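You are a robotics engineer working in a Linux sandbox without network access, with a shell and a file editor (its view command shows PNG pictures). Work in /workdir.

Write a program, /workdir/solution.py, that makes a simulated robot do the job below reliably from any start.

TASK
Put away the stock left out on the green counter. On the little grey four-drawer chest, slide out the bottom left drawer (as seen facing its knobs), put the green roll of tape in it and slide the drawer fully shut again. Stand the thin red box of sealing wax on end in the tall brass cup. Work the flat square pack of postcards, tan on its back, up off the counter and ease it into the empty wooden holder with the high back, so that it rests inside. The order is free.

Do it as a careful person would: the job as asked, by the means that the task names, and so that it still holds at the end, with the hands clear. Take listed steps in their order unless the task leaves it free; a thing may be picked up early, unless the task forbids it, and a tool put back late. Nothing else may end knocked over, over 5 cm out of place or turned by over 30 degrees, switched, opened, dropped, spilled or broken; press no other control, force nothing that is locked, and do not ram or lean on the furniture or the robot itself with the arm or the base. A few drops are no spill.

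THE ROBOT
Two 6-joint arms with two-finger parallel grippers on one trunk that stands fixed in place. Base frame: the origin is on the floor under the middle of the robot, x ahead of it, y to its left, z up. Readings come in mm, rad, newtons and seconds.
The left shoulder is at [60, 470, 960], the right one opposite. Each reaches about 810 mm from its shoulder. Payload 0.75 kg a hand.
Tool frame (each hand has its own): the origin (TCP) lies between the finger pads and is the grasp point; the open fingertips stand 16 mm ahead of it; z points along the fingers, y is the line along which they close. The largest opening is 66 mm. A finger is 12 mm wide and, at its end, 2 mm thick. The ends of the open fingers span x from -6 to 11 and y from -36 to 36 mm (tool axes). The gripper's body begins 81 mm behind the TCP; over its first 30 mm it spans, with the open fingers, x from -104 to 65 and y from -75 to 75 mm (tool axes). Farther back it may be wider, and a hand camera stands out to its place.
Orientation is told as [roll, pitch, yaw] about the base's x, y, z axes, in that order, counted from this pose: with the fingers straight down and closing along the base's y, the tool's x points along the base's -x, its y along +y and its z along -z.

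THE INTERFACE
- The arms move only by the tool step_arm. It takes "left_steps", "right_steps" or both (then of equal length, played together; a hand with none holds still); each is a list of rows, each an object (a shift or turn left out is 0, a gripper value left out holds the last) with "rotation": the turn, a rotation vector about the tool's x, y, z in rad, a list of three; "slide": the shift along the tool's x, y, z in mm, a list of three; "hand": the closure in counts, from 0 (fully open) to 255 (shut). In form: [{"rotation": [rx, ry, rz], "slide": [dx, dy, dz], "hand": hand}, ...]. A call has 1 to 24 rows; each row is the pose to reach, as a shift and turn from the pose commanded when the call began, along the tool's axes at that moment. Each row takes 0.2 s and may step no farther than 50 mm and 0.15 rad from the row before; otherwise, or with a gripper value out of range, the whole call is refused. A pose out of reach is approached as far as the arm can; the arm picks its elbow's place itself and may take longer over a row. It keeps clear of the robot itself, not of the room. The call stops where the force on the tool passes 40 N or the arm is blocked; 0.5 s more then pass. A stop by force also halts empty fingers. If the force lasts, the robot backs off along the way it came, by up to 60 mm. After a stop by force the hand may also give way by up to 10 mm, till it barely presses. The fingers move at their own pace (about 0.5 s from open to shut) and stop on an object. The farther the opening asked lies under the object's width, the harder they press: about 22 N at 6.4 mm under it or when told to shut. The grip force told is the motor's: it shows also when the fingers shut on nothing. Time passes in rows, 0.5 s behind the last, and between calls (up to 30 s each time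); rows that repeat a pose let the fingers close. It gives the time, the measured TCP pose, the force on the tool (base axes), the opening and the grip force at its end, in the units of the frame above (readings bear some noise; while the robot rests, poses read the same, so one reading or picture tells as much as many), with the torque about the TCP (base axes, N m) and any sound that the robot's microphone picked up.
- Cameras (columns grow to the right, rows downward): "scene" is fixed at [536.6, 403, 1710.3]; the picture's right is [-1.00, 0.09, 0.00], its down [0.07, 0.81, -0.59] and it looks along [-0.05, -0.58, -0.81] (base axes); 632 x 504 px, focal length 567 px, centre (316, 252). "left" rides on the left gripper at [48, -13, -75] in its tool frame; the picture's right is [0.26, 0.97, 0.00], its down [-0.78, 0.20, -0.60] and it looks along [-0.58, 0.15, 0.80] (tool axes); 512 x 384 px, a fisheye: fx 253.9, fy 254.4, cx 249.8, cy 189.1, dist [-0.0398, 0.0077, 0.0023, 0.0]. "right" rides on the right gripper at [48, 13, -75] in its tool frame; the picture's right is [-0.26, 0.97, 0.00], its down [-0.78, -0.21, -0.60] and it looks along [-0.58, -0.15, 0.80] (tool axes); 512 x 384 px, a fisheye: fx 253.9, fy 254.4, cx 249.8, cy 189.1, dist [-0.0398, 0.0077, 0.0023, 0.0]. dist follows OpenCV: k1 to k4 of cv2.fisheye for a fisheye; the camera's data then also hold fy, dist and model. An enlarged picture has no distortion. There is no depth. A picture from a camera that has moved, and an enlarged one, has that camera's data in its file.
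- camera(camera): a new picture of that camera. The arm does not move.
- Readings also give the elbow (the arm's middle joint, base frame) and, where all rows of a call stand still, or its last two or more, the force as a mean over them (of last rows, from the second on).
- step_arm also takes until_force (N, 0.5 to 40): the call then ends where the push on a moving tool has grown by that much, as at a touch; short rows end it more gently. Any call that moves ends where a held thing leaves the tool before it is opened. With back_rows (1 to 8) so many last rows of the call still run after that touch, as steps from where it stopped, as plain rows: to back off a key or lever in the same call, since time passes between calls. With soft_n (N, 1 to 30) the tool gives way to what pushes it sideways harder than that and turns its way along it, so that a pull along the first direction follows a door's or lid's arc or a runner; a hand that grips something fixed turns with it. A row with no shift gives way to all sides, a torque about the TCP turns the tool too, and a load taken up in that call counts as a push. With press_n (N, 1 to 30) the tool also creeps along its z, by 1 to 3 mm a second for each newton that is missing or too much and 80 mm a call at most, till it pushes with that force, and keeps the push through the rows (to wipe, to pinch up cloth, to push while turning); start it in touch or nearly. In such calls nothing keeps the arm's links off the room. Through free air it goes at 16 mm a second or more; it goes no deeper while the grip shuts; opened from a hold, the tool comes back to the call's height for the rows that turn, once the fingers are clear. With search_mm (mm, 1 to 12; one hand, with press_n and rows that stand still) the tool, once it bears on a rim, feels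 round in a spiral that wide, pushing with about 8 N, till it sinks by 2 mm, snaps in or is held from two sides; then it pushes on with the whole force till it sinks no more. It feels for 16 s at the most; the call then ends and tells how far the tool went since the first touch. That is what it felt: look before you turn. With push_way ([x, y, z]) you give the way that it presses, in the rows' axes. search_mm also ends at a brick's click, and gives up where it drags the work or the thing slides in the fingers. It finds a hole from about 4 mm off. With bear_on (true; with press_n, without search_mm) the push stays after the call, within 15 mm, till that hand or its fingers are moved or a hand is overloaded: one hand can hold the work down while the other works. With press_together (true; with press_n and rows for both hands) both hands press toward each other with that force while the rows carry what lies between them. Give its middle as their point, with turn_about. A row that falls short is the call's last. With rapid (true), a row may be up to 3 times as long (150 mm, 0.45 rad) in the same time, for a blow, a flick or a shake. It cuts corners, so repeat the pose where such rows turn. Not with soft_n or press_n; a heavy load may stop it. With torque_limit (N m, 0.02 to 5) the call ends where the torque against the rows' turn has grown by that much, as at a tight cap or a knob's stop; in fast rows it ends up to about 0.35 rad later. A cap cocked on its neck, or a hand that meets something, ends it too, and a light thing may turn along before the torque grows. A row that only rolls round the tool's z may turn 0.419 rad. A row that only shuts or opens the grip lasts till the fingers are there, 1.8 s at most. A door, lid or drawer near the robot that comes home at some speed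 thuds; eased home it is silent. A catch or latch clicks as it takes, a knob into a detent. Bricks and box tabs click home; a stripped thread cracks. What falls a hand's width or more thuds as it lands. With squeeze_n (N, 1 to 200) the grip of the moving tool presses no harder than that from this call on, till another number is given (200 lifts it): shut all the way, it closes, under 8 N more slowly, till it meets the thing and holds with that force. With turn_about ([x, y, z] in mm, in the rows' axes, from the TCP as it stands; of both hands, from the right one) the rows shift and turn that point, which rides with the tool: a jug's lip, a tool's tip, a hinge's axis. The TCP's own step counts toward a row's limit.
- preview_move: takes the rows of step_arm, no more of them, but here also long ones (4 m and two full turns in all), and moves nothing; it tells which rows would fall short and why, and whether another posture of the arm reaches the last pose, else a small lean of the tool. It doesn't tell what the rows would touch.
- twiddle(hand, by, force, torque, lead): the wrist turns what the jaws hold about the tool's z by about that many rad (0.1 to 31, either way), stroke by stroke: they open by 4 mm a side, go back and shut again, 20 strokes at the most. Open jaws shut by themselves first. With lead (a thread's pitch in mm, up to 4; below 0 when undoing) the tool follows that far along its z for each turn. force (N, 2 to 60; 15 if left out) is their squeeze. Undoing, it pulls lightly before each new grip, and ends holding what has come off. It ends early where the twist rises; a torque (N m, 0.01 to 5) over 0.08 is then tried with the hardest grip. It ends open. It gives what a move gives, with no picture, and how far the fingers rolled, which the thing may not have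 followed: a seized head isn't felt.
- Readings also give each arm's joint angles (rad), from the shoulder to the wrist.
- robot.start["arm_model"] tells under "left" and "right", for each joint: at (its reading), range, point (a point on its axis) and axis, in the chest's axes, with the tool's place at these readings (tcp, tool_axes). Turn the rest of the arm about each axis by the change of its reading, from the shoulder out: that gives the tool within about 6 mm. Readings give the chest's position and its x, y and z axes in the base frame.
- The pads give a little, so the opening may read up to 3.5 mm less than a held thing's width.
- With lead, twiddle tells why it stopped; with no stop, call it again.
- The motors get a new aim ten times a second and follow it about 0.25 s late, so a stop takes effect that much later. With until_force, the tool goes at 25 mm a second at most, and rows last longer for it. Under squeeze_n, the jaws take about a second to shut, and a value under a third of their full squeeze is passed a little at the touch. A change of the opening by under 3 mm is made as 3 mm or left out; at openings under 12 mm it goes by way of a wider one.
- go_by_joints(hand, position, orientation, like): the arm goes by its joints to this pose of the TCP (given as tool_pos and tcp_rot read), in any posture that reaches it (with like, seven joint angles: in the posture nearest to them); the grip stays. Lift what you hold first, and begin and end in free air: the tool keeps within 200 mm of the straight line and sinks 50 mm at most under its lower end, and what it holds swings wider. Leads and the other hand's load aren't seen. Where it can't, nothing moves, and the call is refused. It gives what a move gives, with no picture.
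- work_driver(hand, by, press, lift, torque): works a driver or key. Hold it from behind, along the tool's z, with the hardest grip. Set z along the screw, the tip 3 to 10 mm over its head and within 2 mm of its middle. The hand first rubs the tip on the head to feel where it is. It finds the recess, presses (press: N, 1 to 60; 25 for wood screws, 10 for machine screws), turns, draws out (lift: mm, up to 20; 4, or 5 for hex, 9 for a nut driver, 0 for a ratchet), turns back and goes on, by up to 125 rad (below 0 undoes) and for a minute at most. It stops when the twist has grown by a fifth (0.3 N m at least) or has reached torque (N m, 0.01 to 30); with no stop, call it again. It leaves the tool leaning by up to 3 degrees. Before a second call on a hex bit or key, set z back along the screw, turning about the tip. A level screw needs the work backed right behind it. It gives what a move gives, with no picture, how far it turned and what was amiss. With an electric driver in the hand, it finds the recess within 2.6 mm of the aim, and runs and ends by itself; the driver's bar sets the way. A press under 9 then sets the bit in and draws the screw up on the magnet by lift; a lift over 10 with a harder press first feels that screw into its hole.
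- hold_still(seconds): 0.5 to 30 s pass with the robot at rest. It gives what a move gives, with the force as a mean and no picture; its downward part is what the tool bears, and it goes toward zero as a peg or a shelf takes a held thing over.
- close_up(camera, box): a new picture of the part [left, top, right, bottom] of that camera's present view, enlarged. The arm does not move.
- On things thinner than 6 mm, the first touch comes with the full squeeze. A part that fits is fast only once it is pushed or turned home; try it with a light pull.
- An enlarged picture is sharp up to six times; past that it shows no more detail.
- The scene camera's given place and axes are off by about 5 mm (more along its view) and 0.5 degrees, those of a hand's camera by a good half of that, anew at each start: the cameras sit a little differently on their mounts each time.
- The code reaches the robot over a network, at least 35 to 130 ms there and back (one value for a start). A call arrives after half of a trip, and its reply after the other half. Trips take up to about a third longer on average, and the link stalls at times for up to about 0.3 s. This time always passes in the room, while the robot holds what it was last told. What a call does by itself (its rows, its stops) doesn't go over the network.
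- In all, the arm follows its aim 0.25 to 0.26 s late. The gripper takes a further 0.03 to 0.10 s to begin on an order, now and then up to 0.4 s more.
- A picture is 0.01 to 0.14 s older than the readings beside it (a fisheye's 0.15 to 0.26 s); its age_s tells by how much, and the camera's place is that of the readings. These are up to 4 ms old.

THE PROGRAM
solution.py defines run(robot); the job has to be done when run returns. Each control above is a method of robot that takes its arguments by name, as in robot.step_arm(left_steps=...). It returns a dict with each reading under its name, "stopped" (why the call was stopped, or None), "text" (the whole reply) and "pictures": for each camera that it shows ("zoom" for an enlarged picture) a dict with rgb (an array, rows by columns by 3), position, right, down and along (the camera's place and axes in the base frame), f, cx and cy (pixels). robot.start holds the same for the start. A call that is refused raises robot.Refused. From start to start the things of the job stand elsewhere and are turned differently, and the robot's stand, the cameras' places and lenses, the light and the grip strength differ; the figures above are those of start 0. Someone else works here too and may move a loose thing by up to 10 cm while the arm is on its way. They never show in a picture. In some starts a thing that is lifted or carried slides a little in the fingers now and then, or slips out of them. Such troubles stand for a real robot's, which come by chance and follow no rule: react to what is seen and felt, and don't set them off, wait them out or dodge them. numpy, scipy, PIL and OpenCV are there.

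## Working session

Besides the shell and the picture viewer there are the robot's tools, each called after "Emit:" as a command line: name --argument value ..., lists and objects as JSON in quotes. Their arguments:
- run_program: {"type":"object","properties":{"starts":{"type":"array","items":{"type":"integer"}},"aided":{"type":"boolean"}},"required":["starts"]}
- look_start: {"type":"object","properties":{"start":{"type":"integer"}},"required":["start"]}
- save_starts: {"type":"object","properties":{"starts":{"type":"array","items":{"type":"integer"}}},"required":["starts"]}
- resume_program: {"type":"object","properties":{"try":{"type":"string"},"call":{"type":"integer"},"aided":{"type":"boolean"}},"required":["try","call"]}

Start 0 reads:
clock: 0.0
left_tool_pos: [278.0, 84.9, 1127.6]
left_tcp_rot: [0.011, 0.006, 0.0]
left_ft_force: [0.0, 0.2, -0.7]
left_wrist_torque: [-0.05, -0.02, -0.03]
left_opening: 66.0
left_grip_force: 0.3
left_joint angles: [1.056, 0.379, 0.0, 0.813, 0.0, 1.962, 1.054]
left_elbow: [141.9, 325.0, 1217.1]
right_tool_pos: [309.9, -172.0, 1161.0]
right_tcp_rot: [-0.009, 0.007, 0.0]
right_ft_force: [-0.4, 0.3, -1.1]
right_wrist_torque: [-0.02, 0.0, -0.01]
right_opening: 66.0
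right_grip_force: 0.2
right_joint angles: [0.873, 0.19, 0.0, 0.981, 0.002, 1.983, 0.871]
right_elbow: [134.0, -382.1, 1243.0]
chest position: [-0.1, 0.0, 959.9]
chest axes: [[1.0, -0.0002, 0.0], [0.0002, 1.0, 0.0], [0.0, 0.0, 1.0]]
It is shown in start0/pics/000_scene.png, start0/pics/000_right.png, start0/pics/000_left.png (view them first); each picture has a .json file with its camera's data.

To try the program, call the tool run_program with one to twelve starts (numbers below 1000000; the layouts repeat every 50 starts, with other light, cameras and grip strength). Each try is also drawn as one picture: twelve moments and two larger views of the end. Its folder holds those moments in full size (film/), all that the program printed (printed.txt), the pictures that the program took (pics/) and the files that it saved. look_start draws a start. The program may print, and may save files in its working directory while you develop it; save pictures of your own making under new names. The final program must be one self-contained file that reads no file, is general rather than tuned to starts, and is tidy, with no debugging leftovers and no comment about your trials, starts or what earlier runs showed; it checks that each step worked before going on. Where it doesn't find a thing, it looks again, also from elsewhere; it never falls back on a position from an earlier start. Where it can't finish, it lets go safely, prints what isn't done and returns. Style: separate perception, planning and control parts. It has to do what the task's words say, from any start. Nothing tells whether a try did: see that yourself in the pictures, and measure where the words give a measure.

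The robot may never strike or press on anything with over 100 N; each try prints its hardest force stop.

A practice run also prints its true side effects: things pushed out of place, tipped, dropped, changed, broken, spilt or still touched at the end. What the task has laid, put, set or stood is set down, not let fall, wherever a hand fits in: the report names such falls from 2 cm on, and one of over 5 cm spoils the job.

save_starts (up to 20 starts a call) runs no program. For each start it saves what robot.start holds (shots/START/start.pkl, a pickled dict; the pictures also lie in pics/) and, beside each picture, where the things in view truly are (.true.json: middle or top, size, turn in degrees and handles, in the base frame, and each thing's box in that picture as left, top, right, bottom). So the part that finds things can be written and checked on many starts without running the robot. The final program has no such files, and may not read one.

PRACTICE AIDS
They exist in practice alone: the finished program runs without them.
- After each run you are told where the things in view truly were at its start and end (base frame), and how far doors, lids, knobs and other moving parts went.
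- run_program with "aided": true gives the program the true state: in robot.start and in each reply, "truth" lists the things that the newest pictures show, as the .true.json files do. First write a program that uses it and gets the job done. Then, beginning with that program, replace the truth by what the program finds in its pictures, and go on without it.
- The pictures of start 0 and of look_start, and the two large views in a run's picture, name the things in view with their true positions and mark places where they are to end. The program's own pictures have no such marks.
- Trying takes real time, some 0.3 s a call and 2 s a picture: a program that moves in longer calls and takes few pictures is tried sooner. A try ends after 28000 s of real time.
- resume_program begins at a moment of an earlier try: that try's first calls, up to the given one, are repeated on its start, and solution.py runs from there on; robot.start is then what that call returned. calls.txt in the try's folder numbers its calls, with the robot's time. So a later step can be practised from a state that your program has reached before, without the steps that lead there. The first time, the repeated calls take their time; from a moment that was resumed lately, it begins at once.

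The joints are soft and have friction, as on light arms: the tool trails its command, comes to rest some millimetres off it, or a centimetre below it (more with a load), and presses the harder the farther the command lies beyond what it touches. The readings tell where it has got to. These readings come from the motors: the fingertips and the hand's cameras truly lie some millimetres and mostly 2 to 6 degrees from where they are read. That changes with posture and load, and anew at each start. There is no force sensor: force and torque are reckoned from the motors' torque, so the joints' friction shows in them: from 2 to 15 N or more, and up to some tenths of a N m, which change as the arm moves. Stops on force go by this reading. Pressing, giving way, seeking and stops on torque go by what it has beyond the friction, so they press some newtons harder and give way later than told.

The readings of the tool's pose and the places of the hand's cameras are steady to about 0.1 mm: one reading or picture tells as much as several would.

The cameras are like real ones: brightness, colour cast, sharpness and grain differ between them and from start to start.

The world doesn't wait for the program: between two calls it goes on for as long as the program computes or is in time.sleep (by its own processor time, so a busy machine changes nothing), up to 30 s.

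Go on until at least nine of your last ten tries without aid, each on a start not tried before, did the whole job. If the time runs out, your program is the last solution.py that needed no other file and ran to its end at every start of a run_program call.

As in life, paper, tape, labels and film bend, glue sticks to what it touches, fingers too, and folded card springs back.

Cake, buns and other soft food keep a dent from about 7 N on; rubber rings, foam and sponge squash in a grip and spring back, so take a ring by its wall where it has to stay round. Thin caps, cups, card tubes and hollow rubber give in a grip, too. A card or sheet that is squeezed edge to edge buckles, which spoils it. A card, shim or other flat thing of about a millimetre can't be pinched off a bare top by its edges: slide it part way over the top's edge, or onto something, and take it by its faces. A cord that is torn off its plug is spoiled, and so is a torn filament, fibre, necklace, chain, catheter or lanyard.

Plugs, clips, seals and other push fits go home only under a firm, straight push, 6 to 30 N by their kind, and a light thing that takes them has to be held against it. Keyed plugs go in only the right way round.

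```bash
cd /workdir; ls -laR . | head -50; cat start0/pics/*.json; nproc; free -g; python3 -V
```

```text
.:
total 16
drwxr-xr-x  4 agent agent 4096 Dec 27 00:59 .
drwxr-xr-x 22 root  root  4096 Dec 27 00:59 ..
drwxr-xr-x  2 agent agent 4096 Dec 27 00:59 pics
drwxr-xr-x  3 agent agent 4096 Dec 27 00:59 start0

./pics:
total 8
drwxr-xr-x 2 agent agent 4096 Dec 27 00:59 .
drwxr-xr-x 4 agent agent 4096 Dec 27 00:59 ..

./start0:
total 12
drwxr-xr-x 3 agent agent 4096 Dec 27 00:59 .
drwxr-xr-x 4 agent agent 4096 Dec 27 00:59 ..
drwxr-xr-x 2 agent agent 4096 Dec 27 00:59 pics

./start0/pics:
total 1132
drwxr-xr-x 2 agent agent   4096 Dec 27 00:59 .
drwxr-xr-x 3 agent agent   4096 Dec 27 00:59 ..
-rw-r--r-- 1 agent agent    268 Jan  1  1970 000_left.json
-rw-r--r-- 1 agent agent 315107 Jan  1  1970 000_left.png
-rw-r--r-- 1 agent agent    269 Jan  1  1970 000_right.json
-rw-r--r-- 1 agent agent 314049 Jan  1  1970 000_right.png
-rw-r--r-- 1 agent agent    194 Jan  1  1970 000_scene.json
-rw-r--r-- 1 agent agent 505073 Jan  1  1970 000_scene.png
{"position": [230.4, 71.4, 1201.8], "right": [-0.2556, 0.9667, 0.0121], "down": [0.7799, 0.1987, 0.5934], "along": [0.5714, 0.1611, -0.8047], "f": 253.9, "cx": 249.8, "cy": 189.1, "fy": 254.4, "dist": [-0.0398, 0.0077, 0.0023, 0.0], "model": "fisheye", "age_s": 0.201}{"position": [262.7, -158.7, 1235.8], "right": [0.2554, 0.9667, -0.0102], "down": [0.7805, -0.2, 0.5923], "along": [0.5706, -0.1592, -0.8057], "f": 253.9, "cx": 249.8, "cy": 189.1, "fy": 254.4, "dist": [-0.0398, 0.0077, 0.0023, 0.0], "model": "fisheye", "age_s": 0.248}{"position": [536.6, 403.0, 1710.3], "right": [-0.9959, 0.0907, 0.0], "down": [0.0735, 0.8066, -0.5865], "along": [-0.0532, -0.5841, -0.81], "f": 566.9, "cx": 316.0, "cy": 252.0, "age_s": 0.041}2
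               total        used        free      shared  buff/cache   available
Mem:               3           0           3           0           0           3
Swap:              0           0           0
Python 3.13.15
```

View /workdir/start0/pics/000_scene.png

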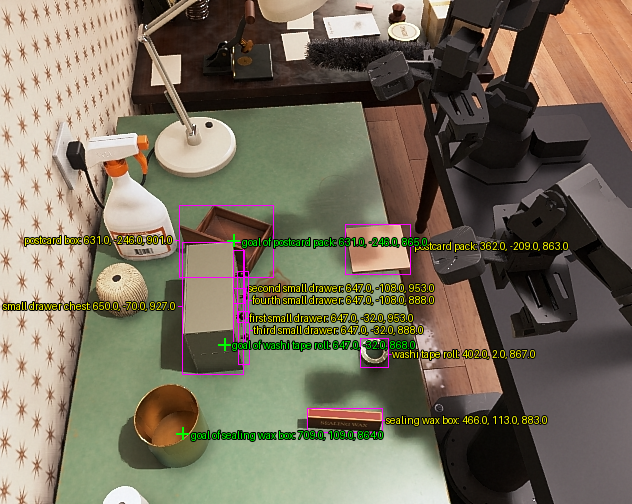

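View /workdir/start0/pics/000_right.png

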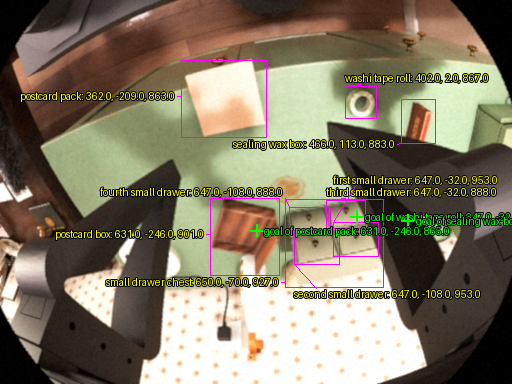

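View /workdir/start0/pics/000_left.png

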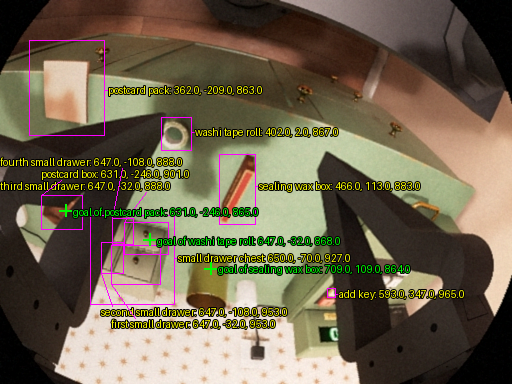

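Emit:
save_starts --starts '[0,1,2,3,4,5,6,7,8,9,10,11,12,13,14,15,16,17,18,19]'

```text
shots/0: start.pkl, pics/000_scene.true.json, pics/000_right.true.json, pics/000_left.true.json
shots/1: start.pkl, pics/000_scene.true.json, pics/000_right.true.json, pics/000_left.true.json
shots/2: start.pkl, pics/000_scene.true.json, pics/000_right.true.json, pics/000_left.true.json
shots/3: start.pkl, pics/000_scene.true.json, pics/000_right.true.json, pics/000_left.true.json
shots/4: start.pkl, pics/000_scene.true.json, pics/000_right.true.json, pics/000_left.true.json
shots/5: start.pkl, pics/000_scene.true.json, pics/000_right.true.json, pics/000_left.true.json
shots/6: start.pkl, pics/000_scene.true.json, pics/000_right.true.json, pics/000_left.true.json
shots/7: start.pkl, pics/000_scene.true.json, pics/000_right.true.json, pics/000_left.true.json
shots/8: start.pkl, pics/000_scene.true.json, pics/000_right.true.json, pics/000_left.true.json
shots/9: start.pkl, pics/000_scene.true.json, pics/000_right.true.json, pics/000_left.true.json
shots/10: start.pkl, pics/000_scene.true.json, pics/000_right.true.json, pics/000_left.true.json
shots/11: start.pkl, pics/000_scene.true.json, pics/000_right.true.json, pics/000_left.true.json
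shots/12: start.pkl, pics/000_scene.true.json, pics/000_right.true.json, pics/000_left.true.json
shots/13: start.pkl, pics/000_scene.true.json, pics/000_right.true.json, pics/000_left.true.json
shots/14: start.pkl, pics/000_scene.true.json, pics/000_right.true.json, pics/000_left.true.json
shots/15: start.pkl, pics/000_scene.true.json, pics/000_right.true.json, pics/000_left.true.json
shots/16: start.pkl, pics/000_scene.true.json, pics/000_right.true.json, pics/000_left.true.json
shots/17: start.pkl, pics/000_scene.true.json, pics/000_right.true.json, pics/000_left.true.json
shots/18: start.pkl, pics/000_scene.true.json, pics/000_right.true.json, pics/000_left.true.json
shots/19: start.pkl, pics/000_scene.true.json, pics/000_right.true.json, pics/000_left.true.json
```

```bash
cd /workdir; ls shots/0 shots/0/pics; cat shots/0/pics/000_scene.true.json; echo; cat shots/0/pics/000_left.true.json; python3 -c "
import pickle
d=pickle.load(open('shots/0/start.pkl','rb'))
for k,v in d.items():
    if k=='pictures':
        for c,p in v.items(): print(c,{a:(b if a!='rgb' else b.shape) for a,b in p.items()})
    else: print(k,':',v)
"; pip list 2>/dev/null
```

```text
shots/0:
pics
start.pkl

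shots/0/pics:
000_left.json
000_left.png
000_left.true.json
000_right.json
000_right.png
000_right.true.json
000_scene.json
000_scene.png
000_scene.true.json
{"time_s": 0.0, "things": [{"name": "third small drawer", "centre": [647.0, -32.0, 888.0], "handles": [[604.0, -32.0, 895.0]], "moves": "slides", "axis": [-1.0, 0.0, 0.0], "now": 0.0, "shut_open": [0.0, 50.0], "box": [238, 311, 249, 364]}, {"name": "washi tape roll", "centre": [402.0, 2.0, 867.0], "size": [44.0, 42.0, 15.0], "yaw": -132.0, "tilt": 0, "foot_top_z": [860.0, 875.0], "box": [360, 338, 388, 367]}, {"name": "third small drawer tray", "top": [647.0, -32.0, 868.0], "size": [60.0, 56.0], "yaw": -90.0}, {"name": "sealing wax box", "centre": [466.0, 113.0, 883.0], "size": [14.0, 108.0, 46.0], "yaw": -99.0, "tilt": 0, "foot_top_z": [860.0, 906.0], "box": [307, 408, 382, 432]}, {"name": "brass cup", "top": [709.0, 109.0, 864.0], "size": [60.0, 60.0], "yaw": 98.0}, {"name": "postcard pack", "centre": [362.0, -209.0, 863.0], "size": [100.0, 7.0, 105.0], "yaw": -90.0, "tilt": 90, "foot_top_z": [860.0, 867.0], "box": [345, 224, 410, 274]}, {"name": "postcard box", "top": [631.0, -246.0, 865.0], "size": [110.0, 90.0], "yaw": -29.0}, {"name": "second small drawer", "centre": [647.0, -108.0, 953.0], "handles": [[604.0, -108.0, 960.0]], "moves": "slides", "axis": [-1.0, 0.0, 0.0], "now": 0.0, "shut_open": [0.0, 50.0], "box": [233, 250, 244, 303]}, {"name": "first small drawer", "centre": [647.0, -32.0, 953.0], "handles": [[604.0, -32.0, 960.0]], "moves": "slides", "axis": [-1.0, 0.0, 0.0], "now": 0.0, "shut_open": [0.0, 50.0], "box": [233, 288, 245, 343]}, {"name": "small drawer chest", "centre": [650.0, -70.0, 927.0], "size": [156.0, 72.0, 135.0], "yaw": -90.0, "tilt": 0, "foot_top_z": [860.0, 995.0], "box": [182, 242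, 243, 374]}, {"name": "postcard box", "centre": [631.0, -246.0, 901.0], "size": [125.0, 105.0, 82.0], "yaw": -29.0, "tilt": 0, "foot_top_z": [860.0, 942.0], "box": [179, 205, 273, 277]}, {"name": "fourth small drawer", "centre": [647.0, -108.0, 888.0], "handles": [[604.0, -108.0, 895.0]], "moves": "slides", "axis": [-1.0, 0.0, 0.0], "now": 0.0, "shut_open": [0.0, 50.0], "box": [237, 271, 248, 322]}, {"name": "add key", "centre": [593.0, 347.0, 965.0], "handles": [[593.0, 347.0, 969.0]], "moves": "slides", "axis": [0.0, 0.0, -1.0], "now": -0.0, "shut_open": [0.0, 3.0]}]}
{"time_s": 0.0, "things": [{"name": "third small drawer", "centre": [647.0, -32.0, 888.0], "handles": [[604.0, -32.0, 895.0]], "moves": "slides", "axis": [-1.0, 0.0, 0.0], "now": 0.0, "shut_open": [0.0, 50.0], "box": [124, 222, 168, 254]}, {"name": "washi tape roll", "centre": [402.0, 2.0, 867.0], "size": [44.0, 42.0, 15.0], "yaw": -132.0, "tilt": 0, "foot_top_z": [860.0, 875.0], "box": [161, 117, 191, 150]}, {"name": "third small drawer tray", "top": [647.0, -32.0, 868.0], "size": [60.0, 56.0], "yaw": -90.0}, {"name": "sealing wax box", "centre": [466.0, 113.0, 883.0], "size": [14.0, 108.0, 46.0], "yaw": -99.0, "tilt": 0, "foot_top_z": [860.0, 906.0], "box": [219, 154, 255, 224]}, {"name": "brass cup", "top": [709.0, 109.0, 864.0], "size": [60.0, 60.0], "yaw": 98.0}, {"name": "postcard pack", "centre": [362.0, -209.0, 863.0], "size": [100.0, 7.0, 105.0], "yaw": -90.0, "tilt": 90, "foot_top_z": [860.0, 867.0], "box": [29, 40, 104, 135]}, {"name": "postcard box", "top": [631.0, -246.0, 865.0], "size": [110.0, 90.0], "yaw": -29.0}, {"name": "second small drawer", "centre": [647.0, -108.0, 953.0], "handles": [[604.0, -108.0, 960.0]], "moves": "slides", "axis": [-1.0, 0.0, 0.0], "now": 0.0, "shut_open": [0.0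, 50.0], "box": [101, 242, 123, 273]}, {"name": "first small drawer", "centre": [647.0, -32.0, 953.0], "handles": [[604.0, -32.0, 960.0]], "moves": "slides", "axis": [-1.0, 0.0, 0.0], "now": 0.0, "shut_open": [0.0, 50.0], "box": [111, 245, 160, 284]}, {"name": "small drawer chest", "centre": [650.0, -70.0, 927.0], "size": [156.0, 72.0, 135.0], "yaw": -90.0, "tilt": 0, "foot_top_z": [860.0, 995.0], "box": [90, 215, 174, 304]}, {"name": "postcard box", "centre": [631.0, -246.0, 901.0], "size": [125.0, 105.0, 82.0], "yaw": -29.0, "tilt": 0, "foot_top_z": [860.0, 942.0], "box": [41, 195, 82, 229]}, {"name": "fourth small drawer", "centre": [647.0, -108.0, 888.0], "handles": [[604.0, -108.0, 895.0]], "moves": "slides", "axis": [-1.0, 0.0, 0.0], "now": 0.0, "shut_open": [0.0, 50.0], "box": [112, 218, 133, 244]}, {"name": "add key", "centre": [593.0, 347.0, 965.0], "handles": [[593.0, 347.0, 969.0]], "moves": "slides", "axis": [0.0, 0.0, -1.0], "now": -0.0, "shut_open": [0.0, 3.0], "box": [327, 288, 335, 297]}]}stopped : None
text : clock: 0.0
left_tool_pos: [278.0, 84.9, 1127.6]
left_tcp_rot: [0.011, 0.006, 0.0]
left_ft_force: [0.0, 0.2, -0.7]
left_wrist_torque: [-0.05, -0.02, -0.03]
left_opening: 66.0
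left_grip_force: 0.3
left_joint angles: [1.056, 0.379, 0.0, 0.813, 0.0, 1.962, 1.054]
left_elbow: [141.9, 325.0, 1217.1]
right_tool_pos: [309.9, -172.0, 1161.0]
right_tcp_rot: [-0.009, 0.007, 0.0]
right_ft_force: [-0.4, 0.3, -1.1]
right_wrist_torque: [-0.02, 0.0, -0.01]
right_opening: 66.0
right_grip_force: 0.2
right_joint angles: [0.873, 0.19, 0.0, 0.981, 0.002, 1.983, 0.871]
right_elbow: [134.0, -382.1, 1243.0]
chest position: [-0.1, 0.0, 959.9]
chest axes: [[1.0, -0.0002, 0.0], [0.0002, 1.0, 0.0], [0.0, 0.0, 1.0]]
clock : 0.0
left_tool_pos : [278.0, 84.9, 1127.6]
left_tcp_rot : [0.011, 0.006, 0.0]
left_ft_force : [0.0, 0.2, -0.7]
left_wrist_torque : [-0.05, -0.02, -0.03]
left_opening : 66.0
left_grip_force : 0.3
left_joint angles : [1.056, 0.379, 0.0, 0.813, 0.0, 1.962, 1.054]
left_elbow : [141.9, 325.0, 1217.1]
right_tool_pos : [309.9, -172.0, 1161.0]
right_tcp_rot : [-0.009, 0.007, 0.0]
right_ft_force : [-0.4, 0.3, -1.1]
right_wrist_torque : [-0.02, 0.0, -0.01]
right_opening : 66.0
right_grip_force : 0.2
right_joint angles : [0.873, 0.19, 0.0, 0.981, 0.002, 1.983, 0.871]
right_elbow : [134.0, -382.1, 1243.0]
chest position : [-0.1, 0.0, 959.9]
chest axes : [[1.0, -0.0002, 0.0], [0.0002, 1.0, 0.0], [0.0, 0.0, 1.0]]
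scene {'position': array([ 536.6,  403. , 1710.3]), 'right': array([-0.9959,  0.0907,  0.    ]), 'down': array([ 0.0735,  0.8066, -0.5865]), 'along': array([-0.0532, -0.5841, -0.81  ]), 'f': 566.9, 'cx': 316.0, 'cy': 252.0, 'age_s': 0.041, 'rgb': (504, 632, 3)}
right {'position': array([ 262.7, -158.7, 1235.8]), 'right': array([ 0.2554,  0.9667, -0.0102]), 'down': array([ 0.7805, -0.2   ,  0.5923]), 'along': array([ 0.5706, -0.1592, -0.8057]), 'f': 253.9, 'cx': 249.8, 'cy': 189.1, 'fy': 254.4, 'dist': array([-0.0398,  0.0077,  0.0023,  0.    ]), 'model': 'fisheye', 'age_s': 0.248, 'rgb': (384, 512, 3)}
left {'position': array([ 230.4,   71.4, 1201.8]), 'right': array([-0.2556,  0.9667,  0.0121]), 'down': array([0.7799, 0.1987, 0.5934]), 'along': array([ 0.5714,  0.1611, -0.8047]), 'f': 253.9, 'cx': 249.8, 'cy': 189.1, 'fy': 254.4, 'dist': array([-0.0398,  0.0077,  0.0023,  0.    ]), 'model': 'fisheye', 'age_s': 0.201, 'rgb': (384, 512, 3)}
arm_model : {'left': {'at': [1.05558, 0.37874, 0.00017, 0.81385, 0.00035, 1.96192, 1.05453], 'range': [[-3.05433, 3.05433], [-1.81514, 1.22173], [0.0, 0.0], [0.03491, 3.10669], [-3.05433, 3.05433], [-1.8326, 2.19911], [-3.05433, 3.05433]], 'point': [[60.0, 470.0, -48.1], [60.0, 470.0, 0.0], [60.0, 470.0, 0.0], [141.9, 325.3, 256.7], [233.5, 163.6, 330.6], [279.3, 82.7, 367.5], [278.6, 83.9, 262.7]], 'axis': [[0.0, 0.0, -1.0], [0.8702, 0.4927, 0.0], [0.0, 0.0, 0.0], [0.8702, 0.4927, 0.0], [-0.4579, 0.8087, -0.3692], [0.8703, 0.4926, -0.0004], [0.0067, -0.0111, 0.9999]], 'slides': [False, False, False, False, False, False, False], 'tcp': [278.0, 84.9, 167.7], 'tool_axes': [[-1.0, 0.0005, 0.0059], [0.0006, 0.9999, 0.0111], [-0.0059, 0.0111, -0.9999]]}, 'right': {'at': [0.87232, 0.18954, 0.0, 0.98, 0.00105, 1.98322, 0.87127], 'range': [[-3.05433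, 3.05433], [-1.81514, 1.22173], [0.0, 0.0], [0.03491, 3.10669], [-3.05433, 3.05433], [-1.8326, 2.19911], [-3.05433, 3.05433]], 'point': [[60.0, -470.0, -48.0], [60.0, -470.0, 0.0], [60.0, -470.0, 0.0], [133.9, -381.9, 283.4], [252.4, -241.0, 361.5], [311.6, -170.5, 400.6], [310.7, -171.3, 295.8]], 'axis': [[0.0, 0.0, 1.0], [-0.7658, 0.6431, 0.0], [0.0, 0.0, 0.0], [-0.7658, 0.6431, 0.0], [0.592, 0.705, 0.3906], [-0.766, 0.6428, 0.0009], [-0.0079, -0.008, -0.9999]], 'slides': [False, False, False, False, False, False, False], 'tcp': [310.1, -172.0, 200.9], 'tool_axes': [[-1.0, -0.0006, 0.0071], [-0.0006, 1.0, -0.008], [-0.0071, -0.008, -0.9999]]}}
```

Emit:
save_starts --starts '[20,21,22,23,24,25,26,27,28,29,30,31,32,33,34,35,36,37,38,39]'

```text
shots/20: start.pkl, pics/000_scene.true.json, pics/000_right.true.json, pics/000_left.true.json
shots/21: start.pkl, pics/000_scene.true.json, pics/000_right.true.json, pics/000_left.true.json
shots/22: start.pkl, pics/000_scene.true.json, pics/000_right.true.json, pics/000_left.true.json
shots/23: start.pkl, pics/000_scene.true.json, pics/000_right.true.json, pics/000_left.true.json
shots/24: start.pkl, pics/000_scene.true.json, pics/000_right.true.json, pics/000_left.true.json
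shots/25: start.pkl, pics/000_scene.true.json, pics/000_right.true.json, pics/000_left.true.json
shots/26: start.pkl, pics/000_scene.true.json, pics/000_right.true.json, pics/000_left.true.json
shots/27: start.pkl, pics/000_scene.true.json, pics/000_right.true.json, pics/000_left.true.json
shots/28: start.pkl, pics/000_scene.true.json, pics/000_right.true.json, pics/000_left.true.json
shots/29: start.pkl, pics/000_scene.true.json, pics/000_right.true.json, pics/000_left.true.json
shots/30: start.pkl, pics/000_scene.true.json, pics/000_right.true.json, pics/000_left.true.json
shots/31: start.pkl, pics/000_scene.true.json, pics/000_right.true.json, pics/000_left.true.json
shots/32: start.pkl, pics/000_scene.true.json, pics/000_right.true.json, pics/000_left.true.json
shots/33: start.pkl, pics/000_scene.true.json, pics/000_right.true.json, pics/000_left.true.json
shots/34: start.pkl, pics/000_scene.true.json, pics/000_right.true.json, pics/000_left.true.json
shots/35: start.pkl, pics/000_scene.true.json, pics/000_right.true.json, pics/000_left.true.json
shots/36: start.pkl, pics/000_scene.true.json, pics/000_right.true.json, pics/000_left.true.json
shots/37: start.pkl, pics/000_scene.true.json, pics/000_right.true.json, pics/000_left.true.json
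shots/38: start.pkl, pics/000_scene.true.json, pics/000_right.true.json, pics/000_left.true.json
shots/39: start.pkl, pics/000_scene.true.json, pics/000_right.true.json, pics/000_left.true.json
```

Emit:
save_starts --starts '[40,41,42,43,44,45,46,47,48,49,50,51,52,53,54,55,56,57,58,59]'

```text
shots/40: start.pkl, pics/000_scene.true.json, pics/000_right.true.json, pics/000_left.true.json
shots/41: start.pkl, pics/000_scene.true.json, pics/000_right.true.json, pics/000_left.true.json
shots/42: start.pkl, pics/000_scene.true.json, pics/000_right.true.json, pics/000_left.true.json
shots/43: start.pkl, pics/000_scene.true.json, pics/000_right.true.json, pics/000_left.true.json
shots/44: start.pkl, pics/000_scene.true.json, pics/000_right.true.json, pics/000_left.true.json
shots/45: start.pkl, pics/000_scene.true.json, pics/000_right.true.json, pics/000_left.true.json
start 46: the simulator could not run this start; take another
shots/47: start.pkl, pics/000_scene.true.json, pics/000_right.true.json, pics/000_left.true.json
shots/48: start.pkl, pics/000_scene.true.json, pics/000_right.true.json, pics/000_left.true.json
shots/49: start.pkl, pics/000_scene.true.json, pics/000_right.true.json, pics/000_left.true.json
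shots/50: start.pkl, pics/000_scene.true.json, pics/000_right.true.json, pics/000_left.true.json
shots/51: start.pkl, pics/000_scene.true.json, pics/000_right.true.json, pics/000_left.true.json
shots/52: start.pkl, pics/000_scene.true.json, pics/000_right.true.json, pics/000_left.true.json
shots/53: start.pkl, pics/000_scene.true.json, pics/000_right.true.json, pics/000_left.true.json
shots/54: start.pkl, pics/000_scene.true.json, pics/000_right.true.json, pics/000_left.true.json
shots/55: start.pkl, pics/000_scene.true.json, pics/000_right.true.json, pics/000_left.true.json
shots/56: start.pkl, pics/000_scene.true.json, pics/000_right.true.json, pics/000_left.true.json
shots/57: start.pkl, pics/000_scene.true.json, pics/000_right.true.json, pics/000_left.true.json
shots/58: start.pkl, pics/000_scene.true.json, pics/000_right.true.json, pics/000_left.true.json
shots/59: start.pkl, pics/000_scene.true.json, pics/000_right.true.json, pics/000_left.true.json
```

```bash
cd /workdir; mkdir -p dev; cat > dev/common.py <<'E'
import json,pickle,os,glob,numpy as np
def truth(s):
    T={}
    for c in ('scene','left','right'):
        for t in json.load(open(f'/workdir/shots/{s}/pics/000_{c}.true.json'))['things']:
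            k=t['name']+('_top' if 'top' in t else '')
            if c!='scene' and k not in T: t=dict(t,onlyhand=True)
            T.setdefault(k,t)
    return T
def start(s): return pickle.load(open(f'/workdir/shots/{s}/start.pkl','rb'))
def starts(): return sorted(int(os.path.basename(os.path.dirname(p))) for p in glob.glob('/workdir/shots/*/start.pkl'))
E
cd dev; python3 -c "
from common import *
for s in starts():
    T=truth(s); d=start(s)
    def f(k):
        if k not in T: return 'NONE'
        t=T[k]; p=t.get('centre',t.get('top'))
        return '%4d %4d %3d y%4d'%(*p,t['yaw'])+('*' if t.get('onlyhand') else ' ')
    print('%2d'%s,'ch',f('small drawer chest'),'|tp',f('washi tape roll'),'|wx',f('sealing wax box'),'|cup',f('brass cup_top'),'|pk',f('postcard pack'),'|hd',f('postcard box'))
names={}
for s in starts():
    for k,t in truth(s).items(): names.setdefault(k,set()).add(tuple(t.get('size',[]))+(t.get('tilt'),))
for k,v in names.items(): print(k,v)
for s in starts()[:20]:
    d=start(s);p=d['pictures']['scene'];print(s,p['position'],p['along'],p['f'],d['chest position'],d['left_tool_pos'],d['right_tool_pos'],d['pictures']['left']['f'],d['pictures']['left']['cx'])
"; python3 -c "import numpy,scipy,cv2,PIL;print(numpy.__version__,scipy.__version__,cv2.__version__,PIL.__version__)"; python3 -c "import matplotlib"; python3 -c "import sklearn"; python3 -c "import torch"; which gcc g++ cc
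```

```text
 0 ch  650  -70 927 y -90  |tp  402    2 867 y-132  |wx  466  113 883 y -99  |cup  709  109 864 y  98  |pk  362 -209 863 y -90  |hd  631 -246 901 y -29 
 1 ch  550  -70 927 y -90  |tp  261   10 867 y -54  |wx  358  168 883 y-177  |cup NONE |pk  262 -209 863 y -90  |hd  500 -239 901 y  18 
 2 ch  600  -70 927 y -90  |tp  347   11 867 y-131  |wx  349  186 883 y -84  |cup  574  230 864 y  77  |pk  312 -209 863 y -90  |hd NONE
 3 ch  550  -20 927 y -90  |tp  339   34 867 y 161  |wx  267  185 883 y  33  |cup NONE |pk  262 -159 863 y -90  |hd  409 -221 901 y -92 
 4 ch  550  -70 927 y -90  |tp  360  148 867 y  43  |wx  276   68 883 y 140  |cup NONE |pk  262 -209 863 y -90  |hd  434 -231 901 y -79 
 5 ch  600  -70 927 y -90  |tp  306   28 867 y 118  |wx  342  153 883 y 173  |cup NONE |pk  312 -209 863 y -90  |hd  470 -275 901 y-106 
 6 ch  600 -120 927 y -90  |tp  435  -20 867 y  33  |wx  327  178 883 y-111  |cup  695   58 864 y-137  |pk  312 -259 863 y -90  |hd  520 -370 901 y 130 
 7 ch  650  -70 927 y -90  |tp  508  -14 867 y -71  |wx  517  122 883 y -73  |cup  662  243 864 y-160  |pk  362 -209 863 y -90  |hd  529 -338 901 y -12 
 8 ch  650  -70 927 y -90  |tp  473  156 867 y-156  |wx  445   97 883 y -88  |cup NONE |pk  362 -209 863 y -90  |hd  575 -220 901 y  -1 
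 9 ch  550 -120 927 y -90  |tp  280   54 867 y 160  |wx  411  102 883 y  33  |cup  527   40 864 y-173  |pk  262 -259 863 y -90  |hd  421 -341 901 y  60 
10 ch  550 -120 927 y -90  |tp  272   23 867 y   6  |wx  287  181 883 y  70  |cup  486   97 864 y 139  |pk  262 -259 863 y -90  |hd  428 -289 901 y-168 
11 ch  600  -70 927 y -90  |tp  315   31 867 y  39  |wx  436  224 883 y  50  |cup NONE |pk  312 -209 863 y -90  |hd  483 -275 901 y -87 
12 ch  550  -20 927 y -90  |tp  308   87 867 y -28  |wx  446  135 883 y  80  |cup NONE |pk  262 -159 863 y -90  |hd  387 -290 901 y-175 
13 ch  600  -70 927 y -90  |tp  317   89 867 y 122  |wx  465  252 883 y-101  |cup NONE |pk  312 -209 863 y -90  |hd  553 -246 901 y -19 
14 ch  600  -70 927 y -90  |tp  438   75 867 y  44  |wx  335   90 883 y -24  |cup  615  167 864 y  22  |pk  312 -209 863 y -90  |hd  491 -266 901 y -46 
15 ch  650  -70 927 y -90  |tp  413  105 867 y -90  |wx  356  145 883 y-161  |cup  675  136 864 y -71  |pk  362 -209 863 y -90  |hd  520 -232 901 y-113 
16 ch  550  -20 927 y -90  |tp  320   73 867 y 142  |wx  308  262 883 y -24  |cup NONE |pk  262 -159 863 y -90  |hd  414 -225 901 y  23 
17 ch NONE |tp  274  -25 867 y -25  |wx  289   84 883 y -50  |cup  568   82 864 y-153  |pk  262 -259 863 y -90  |hd NONE
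18 ch  650  -70 927 y -90  |tp  396   96 867 y-140  |wx  563  240 883 y-104  |cup NONE |pk  362 -209 863 y -90  |hd  513 -289 901 y 117 
19 ch  600  -20 927 y -90  |tp  296  104 867 y -89  |wx  493  124 883 y 170  |cup  688  167 864 y  85  |pk  312 -159 863 y -90  |hd  597 -185 901 y  86 
20 ch  600  -70 927 y -90  |tp  385   40 867 y -22  |wx  297  131 883 y  15  |cup  552  139 864 y -90  |pk  312 -209 863 y -90  |hd  511 -293 901 y  61 
21 ch  550  -20 927 y -90  |tp  285   98 867 y 129  |wx  253  197 883 y 163  |cup  488  232 864 y 103  |pk  262 -159 863 y -90  |hd  521 -273 901 y -45 
22 ch  600  -70 927 y -90  |tp  338   70 867 y  65  |wx  326  158 883 y  37  |cup NONE |pk  312 -209 863 y -90  |hd  520 -269 901 y-176 
23 ch  600 -120 927 y -90  |tp  461  -32 867 y  58  |wx  368  184 883 y-101  |cup NONE |pk  312 -259 863 y -90  |hd  471 -309 901 y  -7 
24 ch  550  -20 927 y -90  |tp  311   44 867 y  72  |wx  351  154 883 y  12  |cup NONE |pk  262 -159 863 y -90  |hd  421 -238 901 y  73 
25 ch  550  -70 927 y -90  |tp  360   45 867 y 162  |wx  287  224 883 y  34  |cup  411  194 864 y  80  |pk  262 -209 863 y -90  |hd NONE
26 ch  600  -70 927 y -90  |tp  322   68 867 y -56  |wx  374  120 883 y  90  |cup NONE |pk  312 -209 863 y -90  |hd  579 -247 901 y-109 
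27 ch  550  -70 927 y -90  |tp  273   45 867 y  27  |wx  381   22 883 y-141  |cup  520  226 864 y 151  |pk  262 -209 863 y -90  |hd  536 -268 901 y 169 
28 ch  550  -70 927 y -90  |tp  281   60 867 y 119  |wx  475  212 883 y 113  |cup NONE |pk  262 -209 863 y -90  |hd  521 -316 901 y -84 
29 ch  550  -70 927 y -90  |tp  302    4 867 y 156  |wx  367  114 883 y  78  |cup  547  208 864 y -51  |pk  262 -209 863 y -90  |hd  422 -258 901 y  55 
30 ch  550  -20 927 y -90  |tp  391   76 867 y 134  |wx  410  210 883 y  59  |cup  601  148 864 y -70  |pk  262 -159 863 y -90  |hd  409 -246 901 y-127 
31 ch  550  -20 927 y -90  |tp  368   59 867 y  14  |wx  256  167 883 y 154  |cup  544  149 864 y  14  |pk  262 -159 863 y -90  |hd  422 -133 901 y 111 
32 ch  550  -20 927 y -90  |tp  258  106 867 y   4  |wx  420  246 883 y -78  |cup NONE |pk  262 -159 863 y -90  |hd  406 -213 901 y-174 
33 ch  550  -20 927 y -90  |tp  359  110 867 y  27  |wx  471  156 883 y  29  |cup NONE |pk  262 -159 863 y -90  |hd  427 -241 901 y  65 
34 ch  600  -20 927 y -90  |tp  333  124 867 y -82  |wx  474  227 883 y -38  |cup NONE |pk  312 -159 863 y -90  |hd  471 -247 901 y 153 
35 ch  650 -120 927 y -90  |tp  377   -2 867 y   3  |wx  547   41 883 y -46  |cup  547  180 864 y  91  |pk  362 -259 863 y -90  |hd  639 -355 901 y 108 
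36 ch  600  -20 927 y -90  |tp  432   55 867 y -80  |wx  444  119 883 y-111  |cup NONE |pk  312 -159 863 y -90  |hd  517 -202 901 y -29 
37 ch  600  -20 927 y -90  |tp  449  102 867 y 103  |wx  383  272 883 y 137  |cup NONE |pk  312 -159 863 y -90  |hd NONE
38 ch  600  -70 927 y -90  |tp  442   26 867 y-167  |wx  395  207 883 y 155  |cup  570  224 864 y 134  |pk  312 -209 863 y -90  |hd  482 -273 901 y 121 
39 ch  550  -20 927 y -90  |tp  350  128 867 y  81  |wx  467  291 883 y  66  |cup NONE |pk  262 -159 863 y -90  |hd  531 -187 901 y   5 
40 ch  600  -70 927 y -90  |tp  462   82 867 y  92  |wx  308  251 883 y-166  |cup NONE |pk  312 -209 863 y -90  |hd  487 -278 901 y  81 
41 ch  600 -120 927 y -90  |tp  358  -25 867 y-172  |wx  440  159 883 y-135  |cup NONE |pk  312 -259 863 y -90  |hd  448 -300 901 y   6 
42 ch  550  -20 927 y -90  |tp  316  141 867 y  12  |wx  293  283 883 y -27  |cup  555  203 864 y-177  |pk  262 -159 863 y -90  |hd  418 -122 901 y -13 
43 ch  550  -20 927 y -90  |tp  331  124 867 y -44  |wx  284  238 883 y -11  |cup NONE |pk  262 -159 863 y -90  |hd  406 -205 901 y -62 
44 ch  600  -20 927 y -90  |tp  378   51 867 y 124  |wx  349  267 883 y-176  |cup NONE |pk  312 -159 863 y -90  |hd  485 -179 901 y   6 
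45 ch  600  -20 927 y -90  |tp  396  169 867 y 161  |wx  516  217 883 y -58  |cup NONE |pk  312 -159 863 y -90  |hd NONE
47 ch  600  -20 927 y -90  |tp  446  138 867 y -82  |wx  340  303 883 y-167  |cup NONE |pk  312 -159 863 y -90  |hd NONE
48 ch  600  -20 927 y -90  |tp  356   58 867 y  21  |wx  393  265 883 y -61  |cup  585  166 864 y-142  |pk  312 -159 863 y -90  |hd  467 -213 901 y  73 
49 ch  600 -120 927 y -90  |tp  368  -51 867 y  83  |wx  383  198 883 y -39  |cup NONE |pk  312 -259 863 y -90  |hd  503 -302 901 y 149 
50 ch  650  -70 927 y -90  |tp  402    2 867 y-132  |wx  466  113 883 y -99  |cup NONE |pk  362 -209 863 y -90  |hd  631 -246 901 y -29 
51 ch  550  -70 927 y -90  |tp  261   10 867 y -54  |wx  358  168 883 y-176  |cup  536  139 864 y 126  |pk  262 -209 863 y -90  |hd  500 -239 901 y  18 
52 ch  600  -70 927 y -90  |tp  347   11 867 y-131  |wx  349  186 883 y -84  |cup  574  230 864 y  77  |pk  312 -209 863 y -90  |hd NONE
53 ch  550  -20 927 y -90  |tp  339   34 867 y 161  |wx  267  185 883 y  33  |cup NONE |pk  262 -159 863 y -90  |hd  409 -221 901 y -92 
54 ch  550  -70 927 y -90  |tp  360  148 867 y  43  |wx  276   68 883 y 140  |cup NONE |pk  262 -209 863 y -90  |hd  434 -231 901 y -79 
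55 ch  600  -70 927 y -90  |tp  306   28 867 y 118  |wx  342  153 883 y 173  |cup  548  236 864 y  27  |pk  312 -209 863 y -90  |hd  470 -275 901 y-106 
56 ch  600 -120 927 y -90  |tp  435  -20 867 y  33  |wx  327  178 883 y-111  |cup  695   58 864 y-137  |pk  312 -259 863 y -90  |hd  520 -370 901 y 130 
57 ch  650  -70 927 y -90  |tp  508  -14 867 y -71  |wx  517  122 883 y -73  |cup NONE |pk  362 -209 863 y -90  |hd  529 -338 901 y -12 
58 ch  650  -70 927 y -90  |tp  473  156 867 y-156  |wx  445   97 883 y -88  |cup NONE |pk  362 -209 863 y -90  |hd  575 -220 901 y  -1 
59 ch  550 -120 927 y -90  |tp  280   54 867 y 160  |wx  411  102 883 y  33  |cup  527   40 864 y-173  |pk  262 -259 863 y -90  |hd  421 -341 901 y  60 
third small drawer {(None,)}
washi tape roll {(44.0, 42.0, 15.0, 0)}
third small drawer tray_top {(60.0, 56.0, None)}
sealing wax box {(14.0, 108.0, 46.0, 0)}
brass cup_top {(60.0, 60.0, None)}
postcard pack {(100.0, 7.0, 105.0, 90)}
postcard box_top {(110.0, 90.0, None)}
second small drawer {(None,)}
first small drawer {(None,)}
small drawer chest {(156.0, 72.0, 135.0, 0)}
postcard box {(125.0, 105.0, 82.0, 0)}
fourth small drawer {(None,)}
add key {(None,)}
brass cup {(86.0, 86.0, 100.0, 0)}
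cash key {(None,)}
three key {(None,)}
clear key {(None,)}
spray bottle trigger {(None,)}
six key {(None,)}
spray bottle {(111.0, 58.0, 270.0, 0)}
zero key {(None,)}
two key {(None,)}
one key {(None,)}
four key {(None,)}
five key {(None,)}
seven key {(None,)}
receipt roll lid {(None,)}
desk lamp {(170.0, 374.0, 456.0, 0)}
duster {(476.0, 75.0, 92.0, 0)}
press lever {(None,)}
0 [ 536.6  403.  1710.3] [-0.0532 -0.5841 -0.81  ] 566.9 [-0.1, 0.0, 959.9] [278.0, 84.9, 1127.6] [309.9, -172.0, 1161.0] 253.9 249.8
1 [ 455.9 -799.3 1956.1] [-0.0636  0.6023 -0.7957] 692.4 [0.1, -0.1, 960.0] [279.7, 78.0, 1127.7] [261.8, -125.5, 1153.6] 253.9 249.8
2 [ 634.8  406.  1781.4] [-0.2252 -0.488  -0.8433] 496.2 [-0.0, 0.0, 960.0] [270.9, 104.0, 1128.4] [267.1, -113.5, 1128.5] 253.9 249.8
3 [ 448.5 -703.5 1978.7] [-0.0348  0.5561 -0.8304] 692.4 [0.0, -0.0, 960.1] [269.8, 107.1, 1127.7] [266.7, -113.9, 1128.3] 253.9 249.8
4 [ 534.9  469.9 1616.7] [-0.2197 -0.662  -0.7166] 571.3 [0.0, 0.1, 959.9] [272.8, 99.4, 1128.2] [300.9, -187.2, 1129.8] 253.9 249.8
5 [ 332.6 -701.4 1551.6] [ 0.0436  0.7739 -0.6318] 601.3 [-0.2, -0.1, 960.2] [271.0, 103.6, 1128.5] [268.5, -109.8, 1128.7] 253.9 249.8
6 [ 618.1  387.8 1765. ] [-0.2057 -0.5546 -0.8063] 546.6 [-0.0, 0.0, 959.8] [286.2, 51.3, 1127.1] [301.0, -187.3, 1128.5] 253.9 249.8
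7 [ 316.5 -696.8 1624.8] [ 0.1624  0.7103 -0.685 ] 560.9 [0.0, -0.0, 960.1] [277.2, 86.4, 1128.1] [266.3, -114.6, 1128.7] 253.9 249.8
8 [ 245.3 -686.9 1466.8] [ 0.2822  0.7767 -0.563 ] 614.8 [-0.0, -0.1, 959.9] [272.9, 98.7, 1128.1] [263.0, -122.1, 1128.1] 253.9 249.8
9 [ 586.7  364.4 1675.4] [-0.2887 -0.5791 -0.7625] 557.0 [-0.1, 0.1, 960.0] [277.0, 87.2, 1127.6] [280.2, -217.8, 1129.4] 253.9 249.8
10 [ 478.8 -551.8 1707.3] [-0.1797  0.4926 -0.8515] 591.6 [-0.1, -0.1, 960.2] [285.5, 53.6, 1127.9] [285.7, -209.2, 1165.4] 253.9 249.8
11 [ 541.8  455.6 1721.9] [-0.0589 -0.5894 -0.8057] 496.9 [-0.1, 0.1, 960.0] [280.9, 74.4, 1128.0] [307.0, -176.5, 1158.2] 253.9 249.8
12 [ 410.8  611.1 1616.3] [-0.0125 -0.7208 -0.6931] 476.3 [-0.2, 0.1, 959.9] [264.0, 121.1, 1128.6] [278.3, -80.1, 1127.7] 253.9 249.8
13 [ 533.4  543.5 1688.6] [-0.1056 -0.6488 -0.7536] 534.6 [-0.1, -0.1, 960.1] [275.1, 92.4, 1127.2] [258.2, -132.4, 1128.5] 253.9 249.8
14 [ 600.4  408.4 1706.5] [-0.2311 -0.5242 -0.8196] 503.5 [0.1, 0.1, 959.9] [276.0, 90.5, 1127.8] [308.7, -174.2, 1128.5] 253.9 249.8
15 [ 552.8  460.1 1659.9] [-0.1144 -0.6265 -0.7709] 526.1 [-0.0, -0.1, 960.0] [270.8, 104.8, 1127.7] [305.6, -179.2, 1153.5] 253.9 249.8
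16 [ 503.1 -494.6 1707.2] [-0.1389  0.4954 -0.8575] 649.5 [-0.0, -0.1, 960.0] [257.2, 135.1, 1129.1] [271.8, -100.3, 1128.0] 253.9 249.8
17 [ 422.7 -729.6 1566.1] [-0.0507  0.7698 -0.6363] 577.3 [0.1, -0.1, 959.9] [396.8, 469.7, 1123.6] [278.5, -219.1, 1129.3] 253.9 249.8
18 [ 225.  -736.2 1470. ] [ 0.3047  0.7775 -0.5501] 615.7 [-0.1, 0.0, 959.8] [268.2, 111.2, 1128.8] [268.1, -109.7, 1128.1] 253.9 249.8
19 [ 531.4  454.  1702. ] [-0.0416 -0.5874 -0.8082] 563.1 [0.1, -0.3, 959.9] [313.0, 167.3, 1127.8] [273.6, -95.6, 1127.5] 253.9 249.8
2.3.5 1.16.1 4.12.0 12.3.0Traceback (most recent call last):
  File "<string>", line 1, in <module>
    import matplotlib
ModuleNotFoundError: No module named 'matplotlib'
Traceback (most recent call last):
  File "<string>", line 1, in <module>
    import sklearn
ModuleNotFoundError: No module named 'sklearn'
Traceback (most recent call last):
  File "<string>", line 1, in <module>
    import torch
ModuleNotFoundError: No module named 'torch'
which: no gcc in (/usr/local/sbin:/usr/local/bin:/usr/sbin:/usr/bin:/sbin:/bin)
which: no g++ in (/usr/local/sbin:/usr/local/bin:/usr/sbin:/usr/bin:/sbin:/bin)
which: no cc in (/usr/local/sbin:/usr/local/bin:/usr/sbin:/usr/bin:/sbin:/bin)
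```

```bash
cd /workdir/dev; cat > mont.py <<'E'
from common import *
import cv2,sys
def mont(ims,cols,labels=None):
    h=max(i.shape[0] for i in ims); w=max(i.shape[1] for i in ims)
    rows=(len(ims)+cols-1)//cols
    M=np.zeros((rows*h,cols*w,3),np.uint8)
    for k,i in enumerate(ims):
        if i.ndim==2: i=np.dstack([i]*3)
        i=np.ascontiguousarray(i).copy()
        if labels: cv2.putText(i,str(labels[k]),(4,16),0,0.55,(255,255,0),2)
        M[k//cols*h:k//cols*h+i.shape[0],k%cols*w:k%cols*w+i.shape[1]]=i
    return M
def save(p,rgb): cv2.imwrite(p,np.ascontiguousarray(rgb[...,::-1]))
if __name__=='__main__':
    cam=sys.argv[1]; ss=[int(a) for a in sys.argv[3:]]
    save(sys.argv[2],mont([start(s)['pictures'][cam]['rgb'] for s in ss],3,ss))
E
python3 mont.py scene /tmp/a.png 1 2 3 4 5 6; python3 mont.py scene /tmp/b.png 7 8 9 10 17 25
```

```text
(no output)
```

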